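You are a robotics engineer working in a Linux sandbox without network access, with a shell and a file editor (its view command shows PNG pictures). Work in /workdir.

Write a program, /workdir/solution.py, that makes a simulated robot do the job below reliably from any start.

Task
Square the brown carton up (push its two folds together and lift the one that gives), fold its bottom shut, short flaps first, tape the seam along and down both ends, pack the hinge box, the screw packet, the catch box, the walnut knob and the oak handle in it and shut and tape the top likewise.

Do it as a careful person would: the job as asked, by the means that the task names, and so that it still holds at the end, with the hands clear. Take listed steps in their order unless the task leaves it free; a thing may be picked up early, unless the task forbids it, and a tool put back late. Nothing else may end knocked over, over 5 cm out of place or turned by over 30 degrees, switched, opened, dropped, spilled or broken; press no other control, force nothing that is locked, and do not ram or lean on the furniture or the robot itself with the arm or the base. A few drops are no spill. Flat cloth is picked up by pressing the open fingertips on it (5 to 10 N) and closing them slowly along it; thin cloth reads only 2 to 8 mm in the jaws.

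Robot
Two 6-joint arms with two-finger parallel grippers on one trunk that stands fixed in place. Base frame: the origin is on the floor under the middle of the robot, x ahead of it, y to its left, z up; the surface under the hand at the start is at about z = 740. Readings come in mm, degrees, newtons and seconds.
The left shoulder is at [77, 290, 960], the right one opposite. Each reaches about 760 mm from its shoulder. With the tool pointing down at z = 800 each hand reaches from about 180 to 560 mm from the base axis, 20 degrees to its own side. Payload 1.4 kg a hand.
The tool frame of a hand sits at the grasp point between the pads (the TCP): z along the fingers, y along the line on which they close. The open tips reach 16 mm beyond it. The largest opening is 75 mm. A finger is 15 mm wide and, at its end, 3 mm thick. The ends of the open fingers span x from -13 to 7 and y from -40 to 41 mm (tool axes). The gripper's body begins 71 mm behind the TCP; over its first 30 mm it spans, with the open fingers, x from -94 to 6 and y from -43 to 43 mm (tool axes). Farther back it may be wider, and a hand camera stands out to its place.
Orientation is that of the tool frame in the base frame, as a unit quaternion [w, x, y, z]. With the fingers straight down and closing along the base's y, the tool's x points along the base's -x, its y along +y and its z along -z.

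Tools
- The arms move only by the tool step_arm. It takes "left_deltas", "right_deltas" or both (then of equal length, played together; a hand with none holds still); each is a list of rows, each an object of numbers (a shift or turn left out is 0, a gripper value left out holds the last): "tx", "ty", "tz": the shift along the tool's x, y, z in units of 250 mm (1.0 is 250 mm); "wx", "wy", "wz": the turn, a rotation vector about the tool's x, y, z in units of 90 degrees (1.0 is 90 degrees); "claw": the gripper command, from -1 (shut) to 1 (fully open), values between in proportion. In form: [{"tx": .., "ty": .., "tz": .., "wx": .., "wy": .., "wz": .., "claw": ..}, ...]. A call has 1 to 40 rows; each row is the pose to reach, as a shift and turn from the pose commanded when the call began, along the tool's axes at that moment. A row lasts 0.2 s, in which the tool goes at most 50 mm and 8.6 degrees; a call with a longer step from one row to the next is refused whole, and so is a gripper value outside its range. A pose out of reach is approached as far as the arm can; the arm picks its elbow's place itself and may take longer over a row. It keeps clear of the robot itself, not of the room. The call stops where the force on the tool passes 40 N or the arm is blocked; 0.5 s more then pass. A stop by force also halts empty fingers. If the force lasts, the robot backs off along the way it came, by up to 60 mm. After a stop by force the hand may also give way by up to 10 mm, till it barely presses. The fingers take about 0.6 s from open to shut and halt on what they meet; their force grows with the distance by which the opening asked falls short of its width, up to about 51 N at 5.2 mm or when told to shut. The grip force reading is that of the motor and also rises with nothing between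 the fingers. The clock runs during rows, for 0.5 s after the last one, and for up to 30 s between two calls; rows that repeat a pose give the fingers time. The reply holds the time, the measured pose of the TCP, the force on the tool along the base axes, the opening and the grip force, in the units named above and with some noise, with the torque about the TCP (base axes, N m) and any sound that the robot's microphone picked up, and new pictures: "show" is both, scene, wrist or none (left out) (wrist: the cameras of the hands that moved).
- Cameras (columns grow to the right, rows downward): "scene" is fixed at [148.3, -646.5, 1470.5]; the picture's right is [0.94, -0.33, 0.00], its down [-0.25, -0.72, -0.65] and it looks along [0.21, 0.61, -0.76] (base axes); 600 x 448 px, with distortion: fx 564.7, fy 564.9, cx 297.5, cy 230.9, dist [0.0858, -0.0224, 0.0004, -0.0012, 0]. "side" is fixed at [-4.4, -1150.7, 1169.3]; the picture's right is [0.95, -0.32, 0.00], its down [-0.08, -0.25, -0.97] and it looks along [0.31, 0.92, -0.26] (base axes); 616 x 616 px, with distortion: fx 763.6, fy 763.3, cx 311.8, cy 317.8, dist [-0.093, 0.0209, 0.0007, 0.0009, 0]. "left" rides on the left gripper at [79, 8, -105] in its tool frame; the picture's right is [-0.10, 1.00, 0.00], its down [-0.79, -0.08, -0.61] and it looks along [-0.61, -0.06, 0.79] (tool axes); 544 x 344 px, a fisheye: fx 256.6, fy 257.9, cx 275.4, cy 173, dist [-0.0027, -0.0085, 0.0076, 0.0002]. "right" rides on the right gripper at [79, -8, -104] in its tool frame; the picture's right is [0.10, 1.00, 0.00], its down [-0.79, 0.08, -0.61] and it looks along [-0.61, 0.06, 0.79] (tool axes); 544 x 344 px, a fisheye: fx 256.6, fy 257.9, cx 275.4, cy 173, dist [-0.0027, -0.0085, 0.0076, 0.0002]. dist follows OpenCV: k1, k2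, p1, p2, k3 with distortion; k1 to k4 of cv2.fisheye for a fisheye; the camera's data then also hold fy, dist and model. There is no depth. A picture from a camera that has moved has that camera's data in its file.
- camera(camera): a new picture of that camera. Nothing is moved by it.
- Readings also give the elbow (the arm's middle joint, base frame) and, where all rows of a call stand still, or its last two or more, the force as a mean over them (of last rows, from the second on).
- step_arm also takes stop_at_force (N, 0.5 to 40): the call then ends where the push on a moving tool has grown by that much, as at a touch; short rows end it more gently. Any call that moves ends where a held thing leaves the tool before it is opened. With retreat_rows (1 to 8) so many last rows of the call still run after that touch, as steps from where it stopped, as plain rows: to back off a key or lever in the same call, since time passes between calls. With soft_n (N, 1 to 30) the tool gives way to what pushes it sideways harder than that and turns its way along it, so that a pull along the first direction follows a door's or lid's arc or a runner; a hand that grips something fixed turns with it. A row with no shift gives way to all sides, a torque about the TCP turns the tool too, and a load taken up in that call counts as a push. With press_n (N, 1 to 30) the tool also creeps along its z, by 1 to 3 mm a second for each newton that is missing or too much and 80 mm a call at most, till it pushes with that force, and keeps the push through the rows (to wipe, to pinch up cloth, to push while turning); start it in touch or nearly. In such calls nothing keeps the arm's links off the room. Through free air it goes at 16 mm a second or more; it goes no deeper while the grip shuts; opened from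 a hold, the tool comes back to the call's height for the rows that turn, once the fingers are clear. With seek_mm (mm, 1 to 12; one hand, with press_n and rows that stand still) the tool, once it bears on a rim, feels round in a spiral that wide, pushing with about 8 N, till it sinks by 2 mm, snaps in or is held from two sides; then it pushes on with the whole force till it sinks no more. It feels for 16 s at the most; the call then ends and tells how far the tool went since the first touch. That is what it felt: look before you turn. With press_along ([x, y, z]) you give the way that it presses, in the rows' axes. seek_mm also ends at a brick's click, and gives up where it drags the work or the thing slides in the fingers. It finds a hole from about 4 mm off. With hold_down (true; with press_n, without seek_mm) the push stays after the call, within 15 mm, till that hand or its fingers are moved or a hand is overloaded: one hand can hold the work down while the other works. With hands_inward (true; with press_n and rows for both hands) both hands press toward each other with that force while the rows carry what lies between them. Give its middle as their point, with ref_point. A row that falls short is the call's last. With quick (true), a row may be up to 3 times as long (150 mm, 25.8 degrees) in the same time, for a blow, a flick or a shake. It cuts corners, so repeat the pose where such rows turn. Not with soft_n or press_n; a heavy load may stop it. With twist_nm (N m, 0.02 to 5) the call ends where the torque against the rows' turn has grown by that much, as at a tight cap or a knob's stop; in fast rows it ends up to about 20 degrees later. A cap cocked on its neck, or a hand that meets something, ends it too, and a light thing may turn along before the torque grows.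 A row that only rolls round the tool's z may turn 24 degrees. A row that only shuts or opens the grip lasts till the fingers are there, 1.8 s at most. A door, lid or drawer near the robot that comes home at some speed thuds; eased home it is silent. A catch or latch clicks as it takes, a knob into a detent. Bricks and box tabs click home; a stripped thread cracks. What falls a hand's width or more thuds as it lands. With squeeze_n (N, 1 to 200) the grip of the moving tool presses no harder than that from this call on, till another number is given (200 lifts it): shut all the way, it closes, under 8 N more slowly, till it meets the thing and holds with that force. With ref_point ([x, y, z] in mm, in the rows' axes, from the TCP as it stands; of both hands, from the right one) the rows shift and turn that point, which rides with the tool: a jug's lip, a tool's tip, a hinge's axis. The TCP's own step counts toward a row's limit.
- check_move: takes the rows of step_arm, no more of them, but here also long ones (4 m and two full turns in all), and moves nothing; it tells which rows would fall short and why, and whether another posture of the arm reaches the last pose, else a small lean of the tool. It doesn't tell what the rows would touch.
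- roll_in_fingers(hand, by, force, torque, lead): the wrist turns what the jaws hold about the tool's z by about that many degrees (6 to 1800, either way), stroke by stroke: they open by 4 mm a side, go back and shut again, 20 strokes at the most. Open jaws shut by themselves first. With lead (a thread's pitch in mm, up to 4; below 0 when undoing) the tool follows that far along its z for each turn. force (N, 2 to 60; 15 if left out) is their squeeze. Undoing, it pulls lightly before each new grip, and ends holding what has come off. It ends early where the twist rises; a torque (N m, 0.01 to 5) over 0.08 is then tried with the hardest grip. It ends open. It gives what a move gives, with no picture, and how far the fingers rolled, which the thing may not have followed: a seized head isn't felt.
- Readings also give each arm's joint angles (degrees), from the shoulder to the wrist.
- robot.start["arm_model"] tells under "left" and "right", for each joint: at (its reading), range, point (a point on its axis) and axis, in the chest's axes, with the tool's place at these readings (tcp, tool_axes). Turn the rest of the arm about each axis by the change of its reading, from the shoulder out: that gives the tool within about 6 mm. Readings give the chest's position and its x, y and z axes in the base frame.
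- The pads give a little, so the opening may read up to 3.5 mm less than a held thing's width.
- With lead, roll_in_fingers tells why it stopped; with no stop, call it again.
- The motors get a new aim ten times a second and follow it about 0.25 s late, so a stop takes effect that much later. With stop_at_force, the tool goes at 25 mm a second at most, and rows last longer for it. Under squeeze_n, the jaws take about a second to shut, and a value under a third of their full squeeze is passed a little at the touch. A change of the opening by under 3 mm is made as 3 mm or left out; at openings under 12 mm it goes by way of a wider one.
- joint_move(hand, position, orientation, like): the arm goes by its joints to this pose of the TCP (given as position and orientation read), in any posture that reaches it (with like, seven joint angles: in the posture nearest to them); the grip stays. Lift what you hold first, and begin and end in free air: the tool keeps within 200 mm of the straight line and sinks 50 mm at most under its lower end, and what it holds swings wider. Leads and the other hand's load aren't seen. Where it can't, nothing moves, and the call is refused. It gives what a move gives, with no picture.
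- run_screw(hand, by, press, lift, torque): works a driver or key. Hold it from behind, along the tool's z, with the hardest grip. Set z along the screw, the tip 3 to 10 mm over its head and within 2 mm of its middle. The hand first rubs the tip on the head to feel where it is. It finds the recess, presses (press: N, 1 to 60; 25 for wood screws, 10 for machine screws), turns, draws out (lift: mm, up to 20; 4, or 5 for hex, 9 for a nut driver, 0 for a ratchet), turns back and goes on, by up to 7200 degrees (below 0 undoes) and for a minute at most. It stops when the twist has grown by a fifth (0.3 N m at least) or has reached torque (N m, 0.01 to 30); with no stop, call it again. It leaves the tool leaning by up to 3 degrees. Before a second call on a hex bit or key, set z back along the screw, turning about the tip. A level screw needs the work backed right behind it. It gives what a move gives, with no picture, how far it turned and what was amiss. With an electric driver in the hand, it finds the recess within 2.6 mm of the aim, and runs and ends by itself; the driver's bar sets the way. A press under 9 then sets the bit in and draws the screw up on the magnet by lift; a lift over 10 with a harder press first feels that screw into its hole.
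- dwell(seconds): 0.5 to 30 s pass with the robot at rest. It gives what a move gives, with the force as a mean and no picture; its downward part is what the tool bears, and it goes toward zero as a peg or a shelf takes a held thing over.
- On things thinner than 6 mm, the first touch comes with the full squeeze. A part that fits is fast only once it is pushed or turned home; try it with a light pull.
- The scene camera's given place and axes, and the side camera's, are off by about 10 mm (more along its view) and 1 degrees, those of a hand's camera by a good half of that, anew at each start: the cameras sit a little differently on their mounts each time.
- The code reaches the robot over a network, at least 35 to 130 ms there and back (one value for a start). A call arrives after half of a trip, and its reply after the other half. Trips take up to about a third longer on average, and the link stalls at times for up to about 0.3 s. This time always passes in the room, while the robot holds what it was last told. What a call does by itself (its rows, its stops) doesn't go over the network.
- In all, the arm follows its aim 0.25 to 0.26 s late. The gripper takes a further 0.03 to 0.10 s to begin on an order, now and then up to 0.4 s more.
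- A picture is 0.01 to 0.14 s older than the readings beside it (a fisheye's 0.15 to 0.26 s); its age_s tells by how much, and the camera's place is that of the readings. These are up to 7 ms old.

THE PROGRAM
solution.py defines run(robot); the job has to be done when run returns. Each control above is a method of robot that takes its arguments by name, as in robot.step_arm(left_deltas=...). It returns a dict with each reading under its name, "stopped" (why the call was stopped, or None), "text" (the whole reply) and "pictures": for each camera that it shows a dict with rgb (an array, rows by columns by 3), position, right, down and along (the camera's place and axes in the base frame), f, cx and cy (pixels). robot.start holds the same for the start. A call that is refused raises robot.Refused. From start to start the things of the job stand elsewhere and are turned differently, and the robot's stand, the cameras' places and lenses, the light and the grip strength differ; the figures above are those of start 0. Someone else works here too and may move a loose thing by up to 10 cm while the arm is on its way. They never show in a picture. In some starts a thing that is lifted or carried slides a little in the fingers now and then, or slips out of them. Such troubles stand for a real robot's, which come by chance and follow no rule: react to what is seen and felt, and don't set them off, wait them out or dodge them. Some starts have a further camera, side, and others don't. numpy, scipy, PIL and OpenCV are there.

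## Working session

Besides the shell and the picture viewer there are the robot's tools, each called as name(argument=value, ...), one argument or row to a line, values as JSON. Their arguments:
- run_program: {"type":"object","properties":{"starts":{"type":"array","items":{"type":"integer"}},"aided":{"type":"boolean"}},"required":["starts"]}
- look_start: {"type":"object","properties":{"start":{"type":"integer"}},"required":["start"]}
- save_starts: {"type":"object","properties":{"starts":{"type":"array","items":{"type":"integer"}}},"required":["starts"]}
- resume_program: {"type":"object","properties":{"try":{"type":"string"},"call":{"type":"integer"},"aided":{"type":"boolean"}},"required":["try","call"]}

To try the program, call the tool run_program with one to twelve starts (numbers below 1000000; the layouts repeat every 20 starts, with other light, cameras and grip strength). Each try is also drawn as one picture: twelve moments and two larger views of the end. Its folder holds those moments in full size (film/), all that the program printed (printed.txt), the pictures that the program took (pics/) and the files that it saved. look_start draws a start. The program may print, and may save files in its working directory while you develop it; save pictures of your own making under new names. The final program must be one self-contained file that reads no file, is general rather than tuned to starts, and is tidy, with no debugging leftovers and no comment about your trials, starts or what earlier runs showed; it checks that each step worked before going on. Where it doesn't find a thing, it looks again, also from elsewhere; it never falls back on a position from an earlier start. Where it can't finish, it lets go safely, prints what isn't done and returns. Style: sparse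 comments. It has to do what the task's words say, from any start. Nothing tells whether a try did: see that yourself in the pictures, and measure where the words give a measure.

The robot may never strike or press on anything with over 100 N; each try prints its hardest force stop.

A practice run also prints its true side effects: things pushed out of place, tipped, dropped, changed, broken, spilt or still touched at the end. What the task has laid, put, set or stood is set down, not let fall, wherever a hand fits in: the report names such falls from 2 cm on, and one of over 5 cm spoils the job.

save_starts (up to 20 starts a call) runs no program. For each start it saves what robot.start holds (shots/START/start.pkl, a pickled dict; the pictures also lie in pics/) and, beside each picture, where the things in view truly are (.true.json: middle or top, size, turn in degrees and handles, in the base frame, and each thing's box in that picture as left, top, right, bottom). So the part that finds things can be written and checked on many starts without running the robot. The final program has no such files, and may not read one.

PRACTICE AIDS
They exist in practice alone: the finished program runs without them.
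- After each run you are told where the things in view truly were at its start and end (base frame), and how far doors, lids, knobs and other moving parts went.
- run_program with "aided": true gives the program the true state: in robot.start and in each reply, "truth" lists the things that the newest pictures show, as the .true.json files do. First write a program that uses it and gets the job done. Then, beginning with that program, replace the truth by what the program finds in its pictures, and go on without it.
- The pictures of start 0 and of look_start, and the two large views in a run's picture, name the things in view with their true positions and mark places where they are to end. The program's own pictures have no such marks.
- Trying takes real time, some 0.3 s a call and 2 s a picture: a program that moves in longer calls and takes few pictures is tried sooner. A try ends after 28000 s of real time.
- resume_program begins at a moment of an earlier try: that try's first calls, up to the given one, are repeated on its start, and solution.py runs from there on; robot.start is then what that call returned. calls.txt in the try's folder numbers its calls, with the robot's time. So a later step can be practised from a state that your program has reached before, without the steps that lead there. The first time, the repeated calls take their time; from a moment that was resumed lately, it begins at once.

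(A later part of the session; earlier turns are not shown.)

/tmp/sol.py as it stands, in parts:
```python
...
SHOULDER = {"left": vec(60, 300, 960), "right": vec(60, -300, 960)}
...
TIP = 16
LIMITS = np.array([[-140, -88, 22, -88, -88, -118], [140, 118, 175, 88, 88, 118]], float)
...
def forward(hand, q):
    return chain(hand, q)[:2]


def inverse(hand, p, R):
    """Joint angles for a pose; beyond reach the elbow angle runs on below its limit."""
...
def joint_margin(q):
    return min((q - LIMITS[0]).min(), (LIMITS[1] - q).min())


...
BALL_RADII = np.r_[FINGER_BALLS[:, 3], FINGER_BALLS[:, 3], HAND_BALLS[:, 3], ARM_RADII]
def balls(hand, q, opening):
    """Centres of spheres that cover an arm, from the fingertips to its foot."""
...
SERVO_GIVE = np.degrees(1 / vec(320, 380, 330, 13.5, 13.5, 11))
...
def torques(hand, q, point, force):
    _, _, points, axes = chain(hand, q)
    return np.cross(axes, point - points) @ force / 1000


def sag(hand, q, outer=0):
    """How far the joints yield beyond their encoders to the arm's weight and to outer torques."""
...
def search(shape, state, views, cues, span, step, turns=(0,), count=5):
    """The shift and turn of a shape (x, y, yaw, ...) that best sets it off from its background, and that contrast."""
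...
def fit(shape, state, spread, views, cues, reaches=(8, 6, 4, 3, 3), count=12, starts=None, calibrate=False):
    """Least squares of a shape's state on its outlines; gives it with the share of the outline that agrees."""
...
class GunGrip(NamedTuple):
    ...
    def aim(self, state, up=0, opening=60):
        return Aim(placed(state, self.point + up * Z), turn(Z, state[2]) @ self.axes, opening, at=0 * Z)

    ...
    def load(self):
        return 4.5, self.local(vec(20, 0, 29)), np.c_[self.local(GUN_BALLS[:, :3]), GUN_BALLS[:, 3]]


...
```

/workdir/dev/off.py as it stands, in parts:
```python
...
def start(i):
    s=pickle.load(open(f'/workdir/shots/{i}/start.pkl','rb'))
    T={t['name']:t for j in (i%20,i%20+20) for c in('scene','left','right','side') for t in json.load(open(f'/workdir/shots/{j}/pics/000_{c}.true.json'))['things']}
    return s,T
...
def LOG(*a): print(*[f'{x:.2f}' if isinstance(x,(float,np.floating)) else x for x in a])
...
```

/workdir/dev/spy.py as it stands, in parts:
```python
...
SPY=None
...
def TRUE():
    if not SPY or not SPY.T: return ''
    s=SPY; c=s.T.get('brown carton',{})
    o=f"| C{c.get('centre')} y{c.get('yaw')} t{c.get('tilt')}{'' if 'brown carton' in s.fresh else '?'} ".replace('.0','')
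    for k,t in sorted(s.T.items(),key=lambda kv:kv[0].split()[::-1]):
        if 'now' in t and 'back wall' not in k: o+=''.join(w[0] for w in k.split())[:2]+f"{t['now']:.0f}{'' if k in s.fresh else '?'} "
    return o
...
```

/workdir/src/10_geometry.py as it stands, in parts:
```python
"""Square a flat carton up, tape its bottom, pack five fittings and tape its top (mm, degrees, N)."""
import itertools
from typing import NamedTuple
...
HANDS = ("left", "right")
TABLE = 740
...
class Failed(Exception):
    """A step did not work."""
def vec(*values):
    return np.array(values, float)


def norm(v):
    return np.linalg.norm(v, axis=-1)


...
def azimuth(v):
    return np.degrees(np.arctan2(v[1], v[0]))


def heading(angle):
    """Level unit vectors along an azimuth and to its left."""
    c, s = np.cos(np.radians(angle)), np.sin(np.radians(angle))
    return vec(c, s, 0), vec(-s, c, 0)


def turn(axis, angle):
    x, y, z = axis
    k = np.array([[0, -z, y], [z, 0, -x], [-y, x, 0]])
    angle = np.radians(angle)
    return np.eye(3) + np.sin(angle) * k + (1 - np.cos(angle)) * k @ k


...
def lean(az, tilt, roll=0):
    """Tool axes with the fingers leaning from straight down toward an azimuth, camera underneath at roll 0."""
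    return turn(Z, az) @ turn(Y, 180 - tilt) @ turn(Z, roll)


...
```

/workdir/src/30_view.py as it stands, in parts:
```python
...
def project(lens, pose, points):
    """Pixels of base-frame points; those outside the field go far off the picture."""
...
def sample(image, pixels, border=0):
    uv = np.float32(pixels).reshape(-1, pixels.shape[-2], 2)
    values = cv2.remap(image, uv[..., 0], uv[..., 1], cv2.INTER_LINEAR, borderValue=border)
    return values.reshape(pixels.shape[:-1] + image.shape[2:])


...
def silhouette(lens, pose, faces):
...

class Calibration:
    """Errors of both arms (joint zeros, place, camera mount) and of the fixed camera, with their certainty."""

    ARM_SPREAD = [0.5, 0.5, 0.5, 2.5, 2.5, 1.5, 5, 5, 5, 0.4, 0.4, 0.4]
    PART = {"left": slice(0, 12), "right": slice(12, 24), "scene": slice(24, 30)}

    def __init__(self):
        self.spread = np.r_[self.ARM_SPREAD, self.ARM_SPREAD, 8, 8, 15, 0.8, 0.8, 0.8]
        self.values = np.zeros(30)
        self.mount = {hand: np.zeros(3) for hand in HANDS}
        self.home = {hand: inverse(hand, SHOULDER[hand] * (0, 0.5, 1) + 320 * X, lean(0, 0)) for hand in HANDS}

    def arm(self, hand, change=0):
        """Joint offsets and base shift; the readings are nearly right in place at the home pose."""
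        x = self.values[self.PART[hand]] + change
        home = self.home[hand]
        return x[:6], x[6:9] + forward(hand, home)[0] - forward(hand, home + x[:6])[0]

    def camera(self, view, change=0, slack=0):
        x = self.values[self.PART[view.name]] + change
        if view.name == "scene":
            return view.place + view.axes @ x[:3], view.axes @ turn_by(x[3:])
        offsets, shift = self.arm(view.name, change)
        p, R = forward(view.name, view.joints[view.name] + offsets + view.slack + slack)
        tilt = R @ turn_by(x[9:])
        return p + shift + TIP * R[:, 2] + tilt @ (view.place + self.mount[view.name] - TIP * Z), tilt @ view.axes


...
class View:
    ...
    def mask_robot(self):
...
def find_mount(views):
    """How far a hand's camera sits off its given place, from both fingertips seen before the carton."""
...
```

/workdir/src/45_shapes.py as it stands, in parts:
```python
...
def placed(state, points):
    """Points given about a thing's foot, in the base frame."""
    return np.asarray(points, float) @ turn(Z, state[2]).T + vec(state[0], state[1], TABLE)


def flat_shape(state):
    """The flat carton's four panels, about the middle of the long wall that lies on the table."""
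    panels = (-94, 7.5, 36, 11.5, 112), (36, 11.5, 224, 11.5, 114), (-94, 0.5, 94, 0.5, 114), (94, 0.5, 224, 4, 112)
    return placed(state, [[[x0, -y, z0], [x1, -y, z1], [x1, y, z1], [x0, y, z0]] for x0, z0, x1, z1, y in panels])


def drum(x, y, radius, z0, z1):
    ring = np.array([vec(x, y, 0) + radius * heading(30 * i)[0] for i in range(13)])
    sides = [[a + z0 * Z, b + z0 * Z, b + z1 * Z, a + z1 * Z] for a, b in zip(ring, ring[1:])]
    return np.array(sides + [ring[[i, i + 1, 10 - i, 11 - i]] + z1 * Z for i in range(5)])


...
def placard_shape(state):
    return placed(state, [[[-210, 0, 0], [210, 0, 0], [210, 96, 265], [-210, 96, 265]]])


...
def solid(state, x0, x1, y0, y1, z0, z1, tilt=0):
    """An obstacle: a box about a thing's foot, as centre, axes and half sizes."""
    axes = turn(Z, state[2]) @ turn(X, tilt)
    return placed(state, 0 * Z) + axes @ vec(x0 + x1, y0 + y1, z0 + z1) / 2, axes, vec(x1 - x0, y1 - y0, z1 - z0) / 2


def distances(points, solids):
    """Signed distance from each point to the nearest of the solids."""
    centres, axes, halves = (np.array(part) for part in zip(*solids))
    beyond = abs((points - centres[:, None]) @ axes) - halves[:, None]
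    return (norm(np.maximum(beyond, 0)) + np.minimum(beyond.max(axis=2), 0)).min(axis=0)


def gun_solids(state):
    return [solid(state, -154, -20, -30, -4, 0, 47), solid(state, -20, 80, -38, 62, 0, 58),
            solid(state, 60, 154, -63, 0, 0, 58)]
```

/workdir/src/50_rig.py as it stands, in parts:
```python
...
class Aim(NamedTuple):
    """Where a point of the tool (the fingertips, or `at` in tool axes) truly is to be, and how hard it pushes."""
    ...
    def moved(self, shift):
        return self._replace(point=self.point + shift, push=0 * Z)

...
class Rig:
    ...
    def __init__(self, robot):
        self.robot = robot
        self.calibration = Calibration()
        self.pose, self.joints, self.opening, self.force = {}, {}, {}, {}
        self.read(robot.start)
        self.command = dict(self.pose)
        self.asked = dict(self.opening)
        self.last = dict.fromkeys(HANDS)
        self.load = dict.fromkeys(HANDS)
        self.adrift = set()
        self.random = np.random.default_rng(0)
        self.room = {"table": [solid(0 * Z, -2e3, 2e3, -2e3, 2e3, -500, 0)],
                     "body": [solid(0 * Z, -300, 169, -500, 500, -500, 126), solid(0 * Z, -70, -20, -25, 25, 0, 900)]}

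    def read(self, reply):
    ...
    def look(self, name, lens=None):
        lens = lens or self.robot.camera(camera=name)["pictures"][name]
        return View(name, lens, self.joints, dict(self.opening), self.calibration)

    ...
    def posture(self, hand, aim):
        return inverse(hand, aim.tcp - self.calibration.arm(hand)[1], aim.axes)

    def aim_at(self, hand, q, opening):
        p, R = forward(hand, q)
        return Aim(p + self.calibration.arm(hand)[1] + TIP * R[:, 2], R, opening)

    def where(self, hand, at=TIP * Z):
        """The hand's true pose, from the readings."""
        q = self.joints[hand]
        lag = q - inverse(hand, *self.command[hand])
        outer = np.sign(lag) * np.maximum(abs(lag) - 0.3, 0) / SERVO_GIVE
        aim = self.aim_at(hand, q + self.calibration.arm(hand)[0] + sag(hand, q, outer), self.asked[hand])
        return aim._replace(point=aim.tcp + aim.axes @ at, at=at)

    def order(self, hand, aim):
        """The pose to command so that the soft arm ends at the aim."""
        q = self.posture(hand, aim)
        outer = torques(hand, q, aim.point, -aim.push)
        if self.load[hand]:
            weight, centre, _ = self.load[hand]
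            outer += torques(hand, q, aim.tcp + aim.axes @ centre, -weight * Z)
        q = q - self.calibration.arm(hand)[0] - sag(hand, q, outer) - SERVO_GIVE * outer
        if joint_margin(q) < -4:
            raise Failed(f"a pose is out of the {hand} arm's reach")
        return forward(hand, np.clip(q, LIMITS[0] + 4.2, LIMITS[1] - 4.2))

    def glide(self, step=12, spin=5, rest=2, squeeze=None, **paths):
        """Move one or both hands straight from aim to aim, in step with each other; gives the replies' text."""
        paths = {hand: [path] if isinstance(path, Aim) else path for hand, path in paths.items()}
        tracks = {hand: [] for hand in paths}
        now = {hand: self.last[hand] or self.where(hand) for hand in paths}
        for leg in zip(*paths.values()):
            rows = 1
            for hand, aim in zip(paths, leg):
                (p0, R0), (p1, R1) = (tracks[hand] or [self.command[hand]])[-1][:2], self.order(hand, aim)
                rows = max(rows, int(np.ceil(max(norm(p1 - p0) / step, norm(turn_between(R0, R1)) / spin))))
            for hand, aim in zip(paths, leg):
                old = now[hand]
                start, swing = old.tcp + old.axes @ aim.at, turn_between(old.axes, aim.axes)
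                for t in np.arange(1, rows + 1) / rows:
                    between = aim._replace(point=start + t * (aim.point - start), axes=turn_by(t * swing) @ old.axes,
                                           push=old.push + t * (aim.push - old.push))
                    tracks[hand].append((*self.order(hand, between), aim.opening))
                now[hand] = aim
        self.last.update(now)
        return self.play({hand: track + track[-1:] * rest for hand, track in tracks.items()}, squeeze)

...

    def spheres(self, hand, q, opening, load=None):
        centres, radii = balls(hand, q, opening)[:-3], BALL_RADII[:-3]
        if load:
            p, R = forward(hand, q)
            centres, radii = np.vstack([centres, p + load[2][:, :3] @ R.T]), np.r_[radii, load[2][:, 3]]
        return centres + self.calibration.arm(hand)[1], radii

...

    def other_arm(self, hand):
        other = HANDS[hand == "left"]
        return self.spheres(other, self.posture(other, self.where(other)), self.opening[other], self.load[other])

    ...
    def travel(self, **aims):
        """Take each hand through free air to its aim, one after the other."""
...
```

```bash
cd /workdir && python3 - <<'E'
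p='src/50_rig.py'; s=open(p).read()
a=s.index('    def spheres'); b=s.index('    def other_arm')
s=s[:a]+'''    def settle(self, force=3, **aims):
        """Lower the hands till they bear on something; gives the aims at those heights."""
        for _ in range(8):
            self.glide(step=5, **{hand: aim._replace(push=-force * Z) for hand, aim in aims.items()})
            drops = {hand: aim.point[2] - self.where(hand, aim.at).point[2] for hand, aim in aims.items()}
            aims = {hand: aim.moved(-drops[hand] * Z) for hand, aim in aims.items()}
            if max(drops.values()) < 1:
                return aims
        raise Failed("no surface was felt")

    def spheres(self, hand, q, opening, load=None):
        centres, radii = balls(hand, q, opening), BALL_RADII
        if load:
            p, R = forward(hand, q)
            centres, radii = np.vstack([p + load[2][:, :3] @ R.T, centres]), np.r_[load[2][:, 3], radii]
        return centres + self.calibration.arm(hand)[1], radii

    def obstacles(self, *without):
        return [part for name, parts in self.room.items() if name not in without for part in parts]

    def clearance(self, hand, q, opening, solids, load=None, other=None):
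        centres, radii = self.spheres(hand, q, opening, load)
        own = norm(centres[:-10, None] - centres[-5:]) - radii[:-10, None] - radii[-5:]
        gaps = distances(centres[:-3], solids)
        if other is not None:
            gaps = np.minimum(gaps, (norm(centres[:-3, None] - other[0]) - other[1]).min(axis=1) - 6)
        return min((gaps - radii[:-3]).min(), own.min() + 6)

    def ease(self, hand, aim, solids, load=None, other=None):
        """Room to spare at an aim, in mm, a degree short of a joint's limit counting as 2 mm."""
        q = self.posture(hand, aim)
        spare = 2 * (joint_margin(self.servo_angles(hand, aim, load)) - 4)
        return spare if spare < -30 else min(spare, self.clearance(hand, q, aim.opening, solids, load, other))

'''+s[b:]
a=s.index('    def order'); b=s.index('    def glide')
s=s[:a]+'''    def servo_angles(self, hand, aim, load):
        """The joint angles to ask for so that the soft arm ends at the aim."""
        q = self.posture(hand, aim)
        outer = torques(hand, q, aim.point, -aim.push) if aim.push.any() else 0
        if load:
            outer = outer + torques(hand, q, aim.tcp + aim.axes @ load[1], -load[0] * Z)
        return q - self.calibration.arm(hand)[0] - sag(hand, q, outer) - SERVO_GIVE * outer

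    def order(self, hand, aim):
        q = self.servo_angles(hand, aim, self.load[hand])
        if joint_margin(q) < -4:
            raise Failed(f"a pose is out of the {hand} arm's reach")
        return forward(hand, np.clip(q, LIMITS[0] + 4.2, LIMITS[1] - 4.2))

'''+s[b:]
s=s.replace('''solid(0 * Z, -2e3, 2e3, -2e3, 2e3, -500, 0)]''','''solid(0 * Z, -2e3, 2e3, -2e3, 2e3, -500, 0)]''')
open(p,'w').write(s)

p='src/30_view.py'; s=open(p).read()
s=s.replace('''        x = self.values[self.PART[hand]] + change
        home = self.home[hand]
        return x[:6], x[6:9] + forward(hand, home)[0] - forward(hand, home + x[:6])[0]
''','''        x = self.values[self.PART[hand]] + change
        return x[:6], x[6:9] - home_error(hand, *x[:6])
''').replace('''        self.home = {hand: inverse(hand, SHOULDER[hand] * (0, 0.5, 1) + 320 * X, lean(0, 0)) for hand in HANDS}
''','').replace('''class Calibration:''','''@functools.lru_cache
def home_error(hand, *offsets):
    home = inverse(hand, SHOULDER[hand] * (0, 0.5, 1) + 320 * X, lean(0, 0))
    return forward(hand, home + offsets)[0] - forward(hand, home)[0]


class Calibration:''')
open(p,'w').write(s)
p='src/10_geometry.py'; s=open(p).read()
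s=s.replace('import itertools','import functools\nimport itertools'); open(p,'w').write(s)

p='src/45_shapes.py'; s=open(p).read()
s=s.replace('''def drum(''','''HALF_LENGTH, HALF_WIDTH, WALL, FLAP = 95, 65, 97, 65


class Form(NamedTuple):
    """How the squared carton rests: with its other end open or shut, standing or lying with the worked end in front."""

    rim: float
    lying: bool

    def shape(self, state):
        """State: x, y and yaw, skew, and the angles of the worked end's flaps (long, short, long, short)."""
        ring = np.array([[-1, -1, 0], [1, -1, 0], [1, 1, 0], [-1, 1, 0]]) @ np.array(
            [HALF_LENGTH * X, HALF_WIDTH * heading(90 + state[3])[0], Z])
        faces = [ring] if self.rim < WALL + FLAP else []
        for a, b, angle in zip(ring, np.roll(ring, -1, 0), state[4:]):
            along, top = (b - a) / norm(b - a), self.rim * Z
            c, d, flap = a + 2 * along + top, b - 2 * along + top, turn(along, -angle) @ (FLAP * Z)
            faces += [[a, b, b + top, a + top], [c, d, d + flap, c + flap]]
        if self.lying:
            faces = (faces - (self.rim - WALL / 2) * Z) @ turn(X, -90) + ring[2, 1] * Z
        return placed(state, faces)


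SLEEVE, INVERTED = Form(WALL + FLAP, True), Form(WALL + FLAP, False)
ON_ITS_SIDE, UPRIGHT = Form(WALL + 2, True), Form(WALL + 2, False)


def drum(''')
s=s.replace('''def gun_solids''','''def bounds(state, faces, margin=0):
    points = (faces.reshape(-1, 3) - placed(state, 0 * Z)) @ turn(Z, state[2])
    return solid(state, *np.c_[points.min(axis=0) - margin, points.max(axis=0) + margin].ravel())


def gun_solids''')
open(p,'w').write(s)
E
cat > src/60_survey.py <<'E'


# ---------------------------------------------------------------- finding things

def cues_of(views, kind, ignoring=()):
    cues = [view.cue(kind) for view in views]
    for view, cue in zip(views, cues):
        for faces in ignoring:
            cue[cv2.dilate(silhouette(view.lens, view.pose, faces), np.ones((5, 5), np.uint8)) > 0] = np.nan
    return cues


def refine(shape, state, spread, views, cues):
    state = search(shape, state, views, cues, 12, 3, range(-9, 10, 3), 8)[0]
    return fit(shape, state, spread, views, cues, (6, 4, 3, 3))


def find_wall(views, carton, placard, nearest=520):
    """A point of the wall along the table's left end and the table's direction, from the light strip round its top."""
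    grid = np.stack(np.meshgrid(np.arange(0, 1000, 4.0), np.arange(-800, 800, 4.0), [TABLE]), -1)[:, :, 0]
    cues = cues_of(views, "card", [flat_shape(carton), placard_shape(placard)])
    layers = np.array([sample(cue, project(view.lens, view.pose, grid), np.nan) for view, cue in zip(views, cues)])
    seen = np.isfinite(layers)
    ridges = [cv2.morphologyEx(np.nan_to_num(layer, nan=1), cv2.MORPH_TOPHAT, np.ones((7, 7))) for layer in layers]
    ridge = (ridges * seen).sum(axis=0) / np.maximum(seen.sum(axis=0), 2)
    middle = placed(carton, 65 * X)
    spots, weights = grid[ridge > 0.05] - middle, np.minimum(ridge[ridge > 0.05], 0.25)

    def strongest(direction, least, most):
        votes, bins = np.histogram(spots @ direction, np.arange(least - 20, most, 4), weights=weights)
        votes = np.convolve(votes, [-1, -1, -1, 0, 2, 2, 2, 0, -1, -1, -1], "valid")
        return votes.max(), bins[votes.argmax() + 5] + 7

    yaw = max(placard[2] + np.arange(-11, 11, 0.5), key=lambda yaw: strongest(-heading(yaw)[1], 90, 450)[0]
              + strongest(-heading(yaw)[0], nearest, 850)[0])
    votes, distance = strongest(-heading(yaw)[0], nearest, 850)
    return np.r_[(middle - heading(yaw)[0] * (distance if votes > 35 else nearest))[:2], yaw]


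class Survey:
    """Finds the things on the table and keeps the rig's obstacles up to date."""

    def __init__(self, rig):
        self.rig = rig
        self.first = {name: rig.look(name, rig.robot.start["pictures"][name]) for name in ("scene", "right", "left")}
        self.flat = self.placard = self.wall = self.gun = self.form = self.box = None
        self.fittings = {}

    @property
    def carton(self):
        return self.form.shape(self.box) if self.form else flat_shape(self.flat)

    def outlooks(self, hand, target, ranges, ahead, room=25):
        """Postures from which the hand's camera looks down on a target, `ahead` mm beyond the fingertips."""
        rig, found, camera = self.rig, [], self.first[hand].place
        solids, other, az = rig.obstacles(), rig.other_arm(hand), azimuth(target - SHOULDER[hand])
        sight = (vec(ahead, 0, TIP) - camera) / norm(vec(ahead, 0, TIP) - camera)
        for distance, swing, tilt, roll in itertools.product(ranges, range(-100, 101, 25), (-30, -15, 0, 15, 35, 55),
                                                             (-90, -45, 0, 45, 90)):
            R = lean(az + swing, tilt, roll)
            q = rig.posture(hand, Aim(target, R, 75, at=camera + distance * sight))
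            if (R @ sight)[2] < -0.5 and joint_margin(q) > 9 and rig.clearance(hand, q, 75, solids, other=other) > room:
                found.append((q, R @ sight))
        return found

    def visit(self, hand, q):
        self.rig.travel(**{hand: self.rig.aim_at(hand, q, 75)})
        return self.rig.look(hand)

    def overlook(self, hand, target, count=1, ranges=(300, 380), way=-Z):
        """Pictures of a target from a near outlook along a way, then from others with a different line of sight."""
        options, views, sights = self.outlooks(hand, target, ranges, 40), [], []
        for _ in range(count if options else 0):
            here = self.rig.joints[hand]
            q, sight = min(options, key=lambda option: norm((option[0] - here) * vec(1, 1, 1, 0.7, 0.7, 0.5))
                           - 400 * option[1] @ way - 300 * min([0.45] + [norm(option[1] - old) for old in sights]))
            sights.append(sight)
            views.append(self.visit(hand, q))
        return views

    def park(self, hand):
        q = vec(-10, -8, 108, 70, 0, 0) if hand == "left" else vec(-60, -8, 108, 70, 0, 0)
        self.rig.travel(**{hand: self.rig.aim_at(hand, q, 75)})

    def calibrate(self):
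        """Find the flat carton, and from its outline in many postures the errors of the arms and cameras."""
        rig, views = self.rig, list(self.first.values())
        cues = cues_of(views, "card")
        guess, contrast = search(flat_shape, (380, -120, -90), views[:2], cues[:2], 300, 20, range(-90, 90, 8))
        if contrast < 0.3:
            raise Failed("the flat carton was not found")
        starts = [search(flat_shape, guess, [view], [cue], 70, 7, range(-12, 13, 3), 8)[0]
                  for view, cue in zip(views, cues)]
        self.flat = fit(flat_shape, guess, (50, 50, 20), views, cues, (12, 12, 10, 8, 6, 4, 3), 24, starts, True)[0]
        self.map_room(views)
        for hand, idle in (HANDS, HANDS[::-1]):
            self.park(idle)
            views += [rig.look(idle), rig.look("scene")]
            middle = placed(self.flat, 65 * X)
            visited = [self.first[hand].joints[hand]]
            for ahead, count in ((0, 3), (45, 5)):
                options = [q for q, _ in self.outlooks(hand, middle, (260, 340), ahead, 45)]
                tour = []
                for _ in range(count):
                    tour.append(max(options, key=lambda q: min(norm((q - old) * vec(2, 1, 1, 1, 1, 0.6))
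                                                               for old in visited + tour)))
                visited += tour
                views += [self.visit(hand, q) for q in sorted(tour, key=lambda q: q[5] if ahead else -q[5])]
                if not ahead:
                    mount = find_mount(views[-count:])
            rig.calibration.mount[hand] = mount
        for view in views:
            view.mask_robot()
        self.flat, agreement = fit(flat_shape, self.flat, (50, 50, 20), views, cues_of(views, "card"),
                                   (24, 20, 16, 12, 9, 6, 4, 3, 3), 24, calibrate=True)
        LOG("calibrated", self.flat, agreement, rig.calibration.values[[3, 4, 5, 15, 16, 17]], TRUE())
        rig.last = dict.fromkeys(HANDS)
        self.map_room(views)

    def map_room(self, views):
        cues = cues_of(views, "white", [self.carton])
        guess = np.r_[placed(self.flat, vec(65, 230, 0))[:2], self.flat[2]]
        placard = search(placard_shape, guess, views[:7], cues[:7], 210, 14, range(-40, 41, 4), 10)[0]
        self.placard = fit(placard_shape, placard, (20, 20, 5), views, cues, count=24)[0]
        self.wall = find_wall(views, self.flat, self.placard)
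        LOG("room", self.placard, self.wall)
        self.rig.room.update(placard=[solid(self.placard, -212, 212, 0, 150, -20, 284, -20)],
                             wall=[solid(self.wall, -500, 0, -900, 900, 0, 900)],
                             carton=[bounds(self.flat, self.carton)])

    def card_cues(self, views):
        """The carton's colour where the bare table lies behind it."""
        cues = cues_of(views, "card", [placard_shape(self.placard)])
        left_end = (placed(self.wall, 25 * X) - placed(self.placard, 0 * Z)) @ heading(self.wall[2])[0]
        top = np.array([[[x, y, 0], [x + 100, y, 0], [x + 100, y + 100, 0], [x, y + 100, 0]]
                        for x in left_end + np.arange(0, 1100, 100) for y in range(-490, 100, 100)])
        for view, cue in zip(views, cues):
            cue[silhouette(view.lens, view.pose, placed([*self.placard[:2], self.wall[2]], top)) == 0] = np.nan
        return cues

    def all_views(self, target, count=1):
        views = [view for hand in HANDS[::-1] for view in self.overlook(hand, target, count, (330, 400))]
        return views + [self.rig.look("scene")]

    def find_flat(self, views=None):
        for count in (1, 2):
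            views = views or self.all_views(placed(self.flat, 65 * X), count)
            cues = self.card_cues(views)
            state = search(flat_shape, self.flat, views, cues, 130, 10, range(-40, 41, 4), 8)[0]
            state, agreement = refine(flat_shape, state, (20, 20, 10), views, cues)
            LOG("flat", state, agreement, TRUE())
            if agreement > 0.65:
                self.flat, self.form = state, None
                self.rig.room["carton"] = [bounds(state, self.carton)]
                return state
            views = None
        raise Failed("the flat carton was not found")

    def expect(self, form, state, margin=25):
        self.form, self.box = form, np.array(state, float)
        self.rig.room["carton"] = [bounds(self.box, self.carton, margin)]

    def match_box(self, form, guess, views, span=130, flap_spread=12):
        cues = self.card_cues(views)
        state = search(form.shape, guess, views, cues, span, 10, range(-span // 4, span // 4 + 1, 4), 6)[0]
        return fit(form.shape, state, (20, 20, 10, 8, *[flap_spread] * 4), views, cues, (16, 14, 12, 9, 6, 4, 3, 3), 16)

    def find_box(self, form=None, guess=None):
        """Look at the squared carton from above with all cameras."""
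        if form:
            self.expect(form, guess)
        views = []
        for count in (1, 2):
            views += self.all_views(placed(self.box, 90 * Z), count)
            state, agreement = self.match_box(self.form, self.box, views)
            LOG("box", state, agreement, BOX(), TRUE())
            if agreement > 0.6:
                self.expect(self.form, state, 4)
                return views
        raise Failed("the carton does not rest as it should")

    def find_gun(self):
        """Look for the tape gun to the right of the carton, or where it lay before."""
        right, back = heading(self.wall[2])
        first = placed(self.flat, 65 * X) + 350 * right if self.gun is None else placed(self.gun, 0 * Z)
        for shift in (0 * Z, -120 * back, 150 * right, 150 * back):
            if self.match_gun(self.overlook("right", first + shift), first + shift, 200):
                return self.gun
        raise Failed("the tape gun was not found")

    def match_gun(self, views, near, span):
        cues = cues_of(views, "blue")
        state, contrast = search(gun_shape, np.r_[near[:2], 0], views, cues, span, 8, range(0, 360, 8))
        if contrast < 0.35:
            return False
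        state, agreement = refine(gun_shape, state, (20, 20, 10), views, cues)
        LOG("gun", state, contrast, agreement, WHERE("blue tape gun"))
        if agreement > 0.5:
            self.gun, self.rig.room["gun"] = state, gun_solids(state)
        return agreement > 0.5

    def find_fittings(self, wanted):
        """Look to the left of the carton until all the wanted fittings are found; gives those that are not."""
        right, back = heading(self.wall[2])
        target = placed(self.flat, 65 * X) + 70 * back
        target += right * ((placed(self.wall, 240 * X) - target) @ right)
        for shift in (0 * Z, -50 * back, 110 * back, 130 * right, -130 * back, -100 * right):
            if self.fittings:
                target = placed(np.mean(list(self.fittings.values()), axis=0), 0 * Z)
            views = self.overlook("left", target + shift, 1, (360, 440))
            wanted = [fitting for fitting in wanted if not self.match_fitting(fitting, views, target, 260)]
            if not wanted:
                break
        return wanted

    def match_fitting(self, fitting, views, near, span):
        cues = cues_of(views, fitting.cue, [self.carton, placard_shape(self.placard)])
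        for _ in range(3):
            state, contrast = search(fitting.shape, np.r_[near[:2], 0, 8], views, cues, span, 6, fitting.turns)
            if contrast < 0.35:
                break
            state, agreement = refine(fitting.shape, state, (10, 10, 10, 2), views, cues)
            LOG(fitting.name, state, contrast, agreement, WHERE(fitting.name))
            if agreement > 0.75:
                self.fittings[fitting], self.rig.room[fitting] = state, [bounds(state, fitting.shape(state))]
                return True
            for view, cue in zip(views, cues):
                cue[silhouette(view.lens, view.pose, fitting.shape(state)) > 0] = np.nan
        return False
E
cat >> dev/spy.py <<'E'
def WHERE(name):
    t=SPY.T.get(name) if SPY else None
    return f"| {t['centre']} {t['yaw']} t{t.get('tilt')}{'' if name in SPY.fresh else '?'}".replace('.0','') if t else ''
def BOX():
    K=('brown carton','back wall','left wall','right wall')
    if not SPY or any(k not in SPY.T for k in K): return ''
    P=[vec(*SPY.T[k]['centre']) for k in K]; F=[k in SPY.fresh for k in K]
    c=(P[2]+P[3])/2 if F[2] and F[3] else (P[0]+P[1])/2
    return f"| {c[:2]} {azimuth(P[3]-P[2]):.1f}{'' if all(F) else ''.join('01'[f] for f in F)}"
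import io
class PK(pickle.Pickler):
    def persistent_id(s,o):
        if o is SPY: return 'SPY'
        if isinstance(o,type) and globals().get(o.__name__) is o and o.__module__==Aim.__module__: return o.__name__
class UP(pickle.Unpickler):
    def persistent_load(s,k): return globals()[k]
def MARK(job,label):
    os.makedirs('state',exist_ok=True); PK(open(f'state/{label}.pkl','wb')).dump((job,SPY.n,SPY.T)); LOG('##',label,round(time.time()-T0))
def RESTORE(run,label):
    job,SPY.n,SPY.T=UP(open(f'/workdir/runs/{run}/state/{label}.pkl','rb')).load(); return job
T0=time.time()
E
sed -i 's/^sol.LOG=LOG.*/sol.LOG=sol.PEEK=LOG; sol.TRUE=sol.BOX=sol.WHERE=lambda *a:""/' dev/off.py
```

```text
(no output)
```

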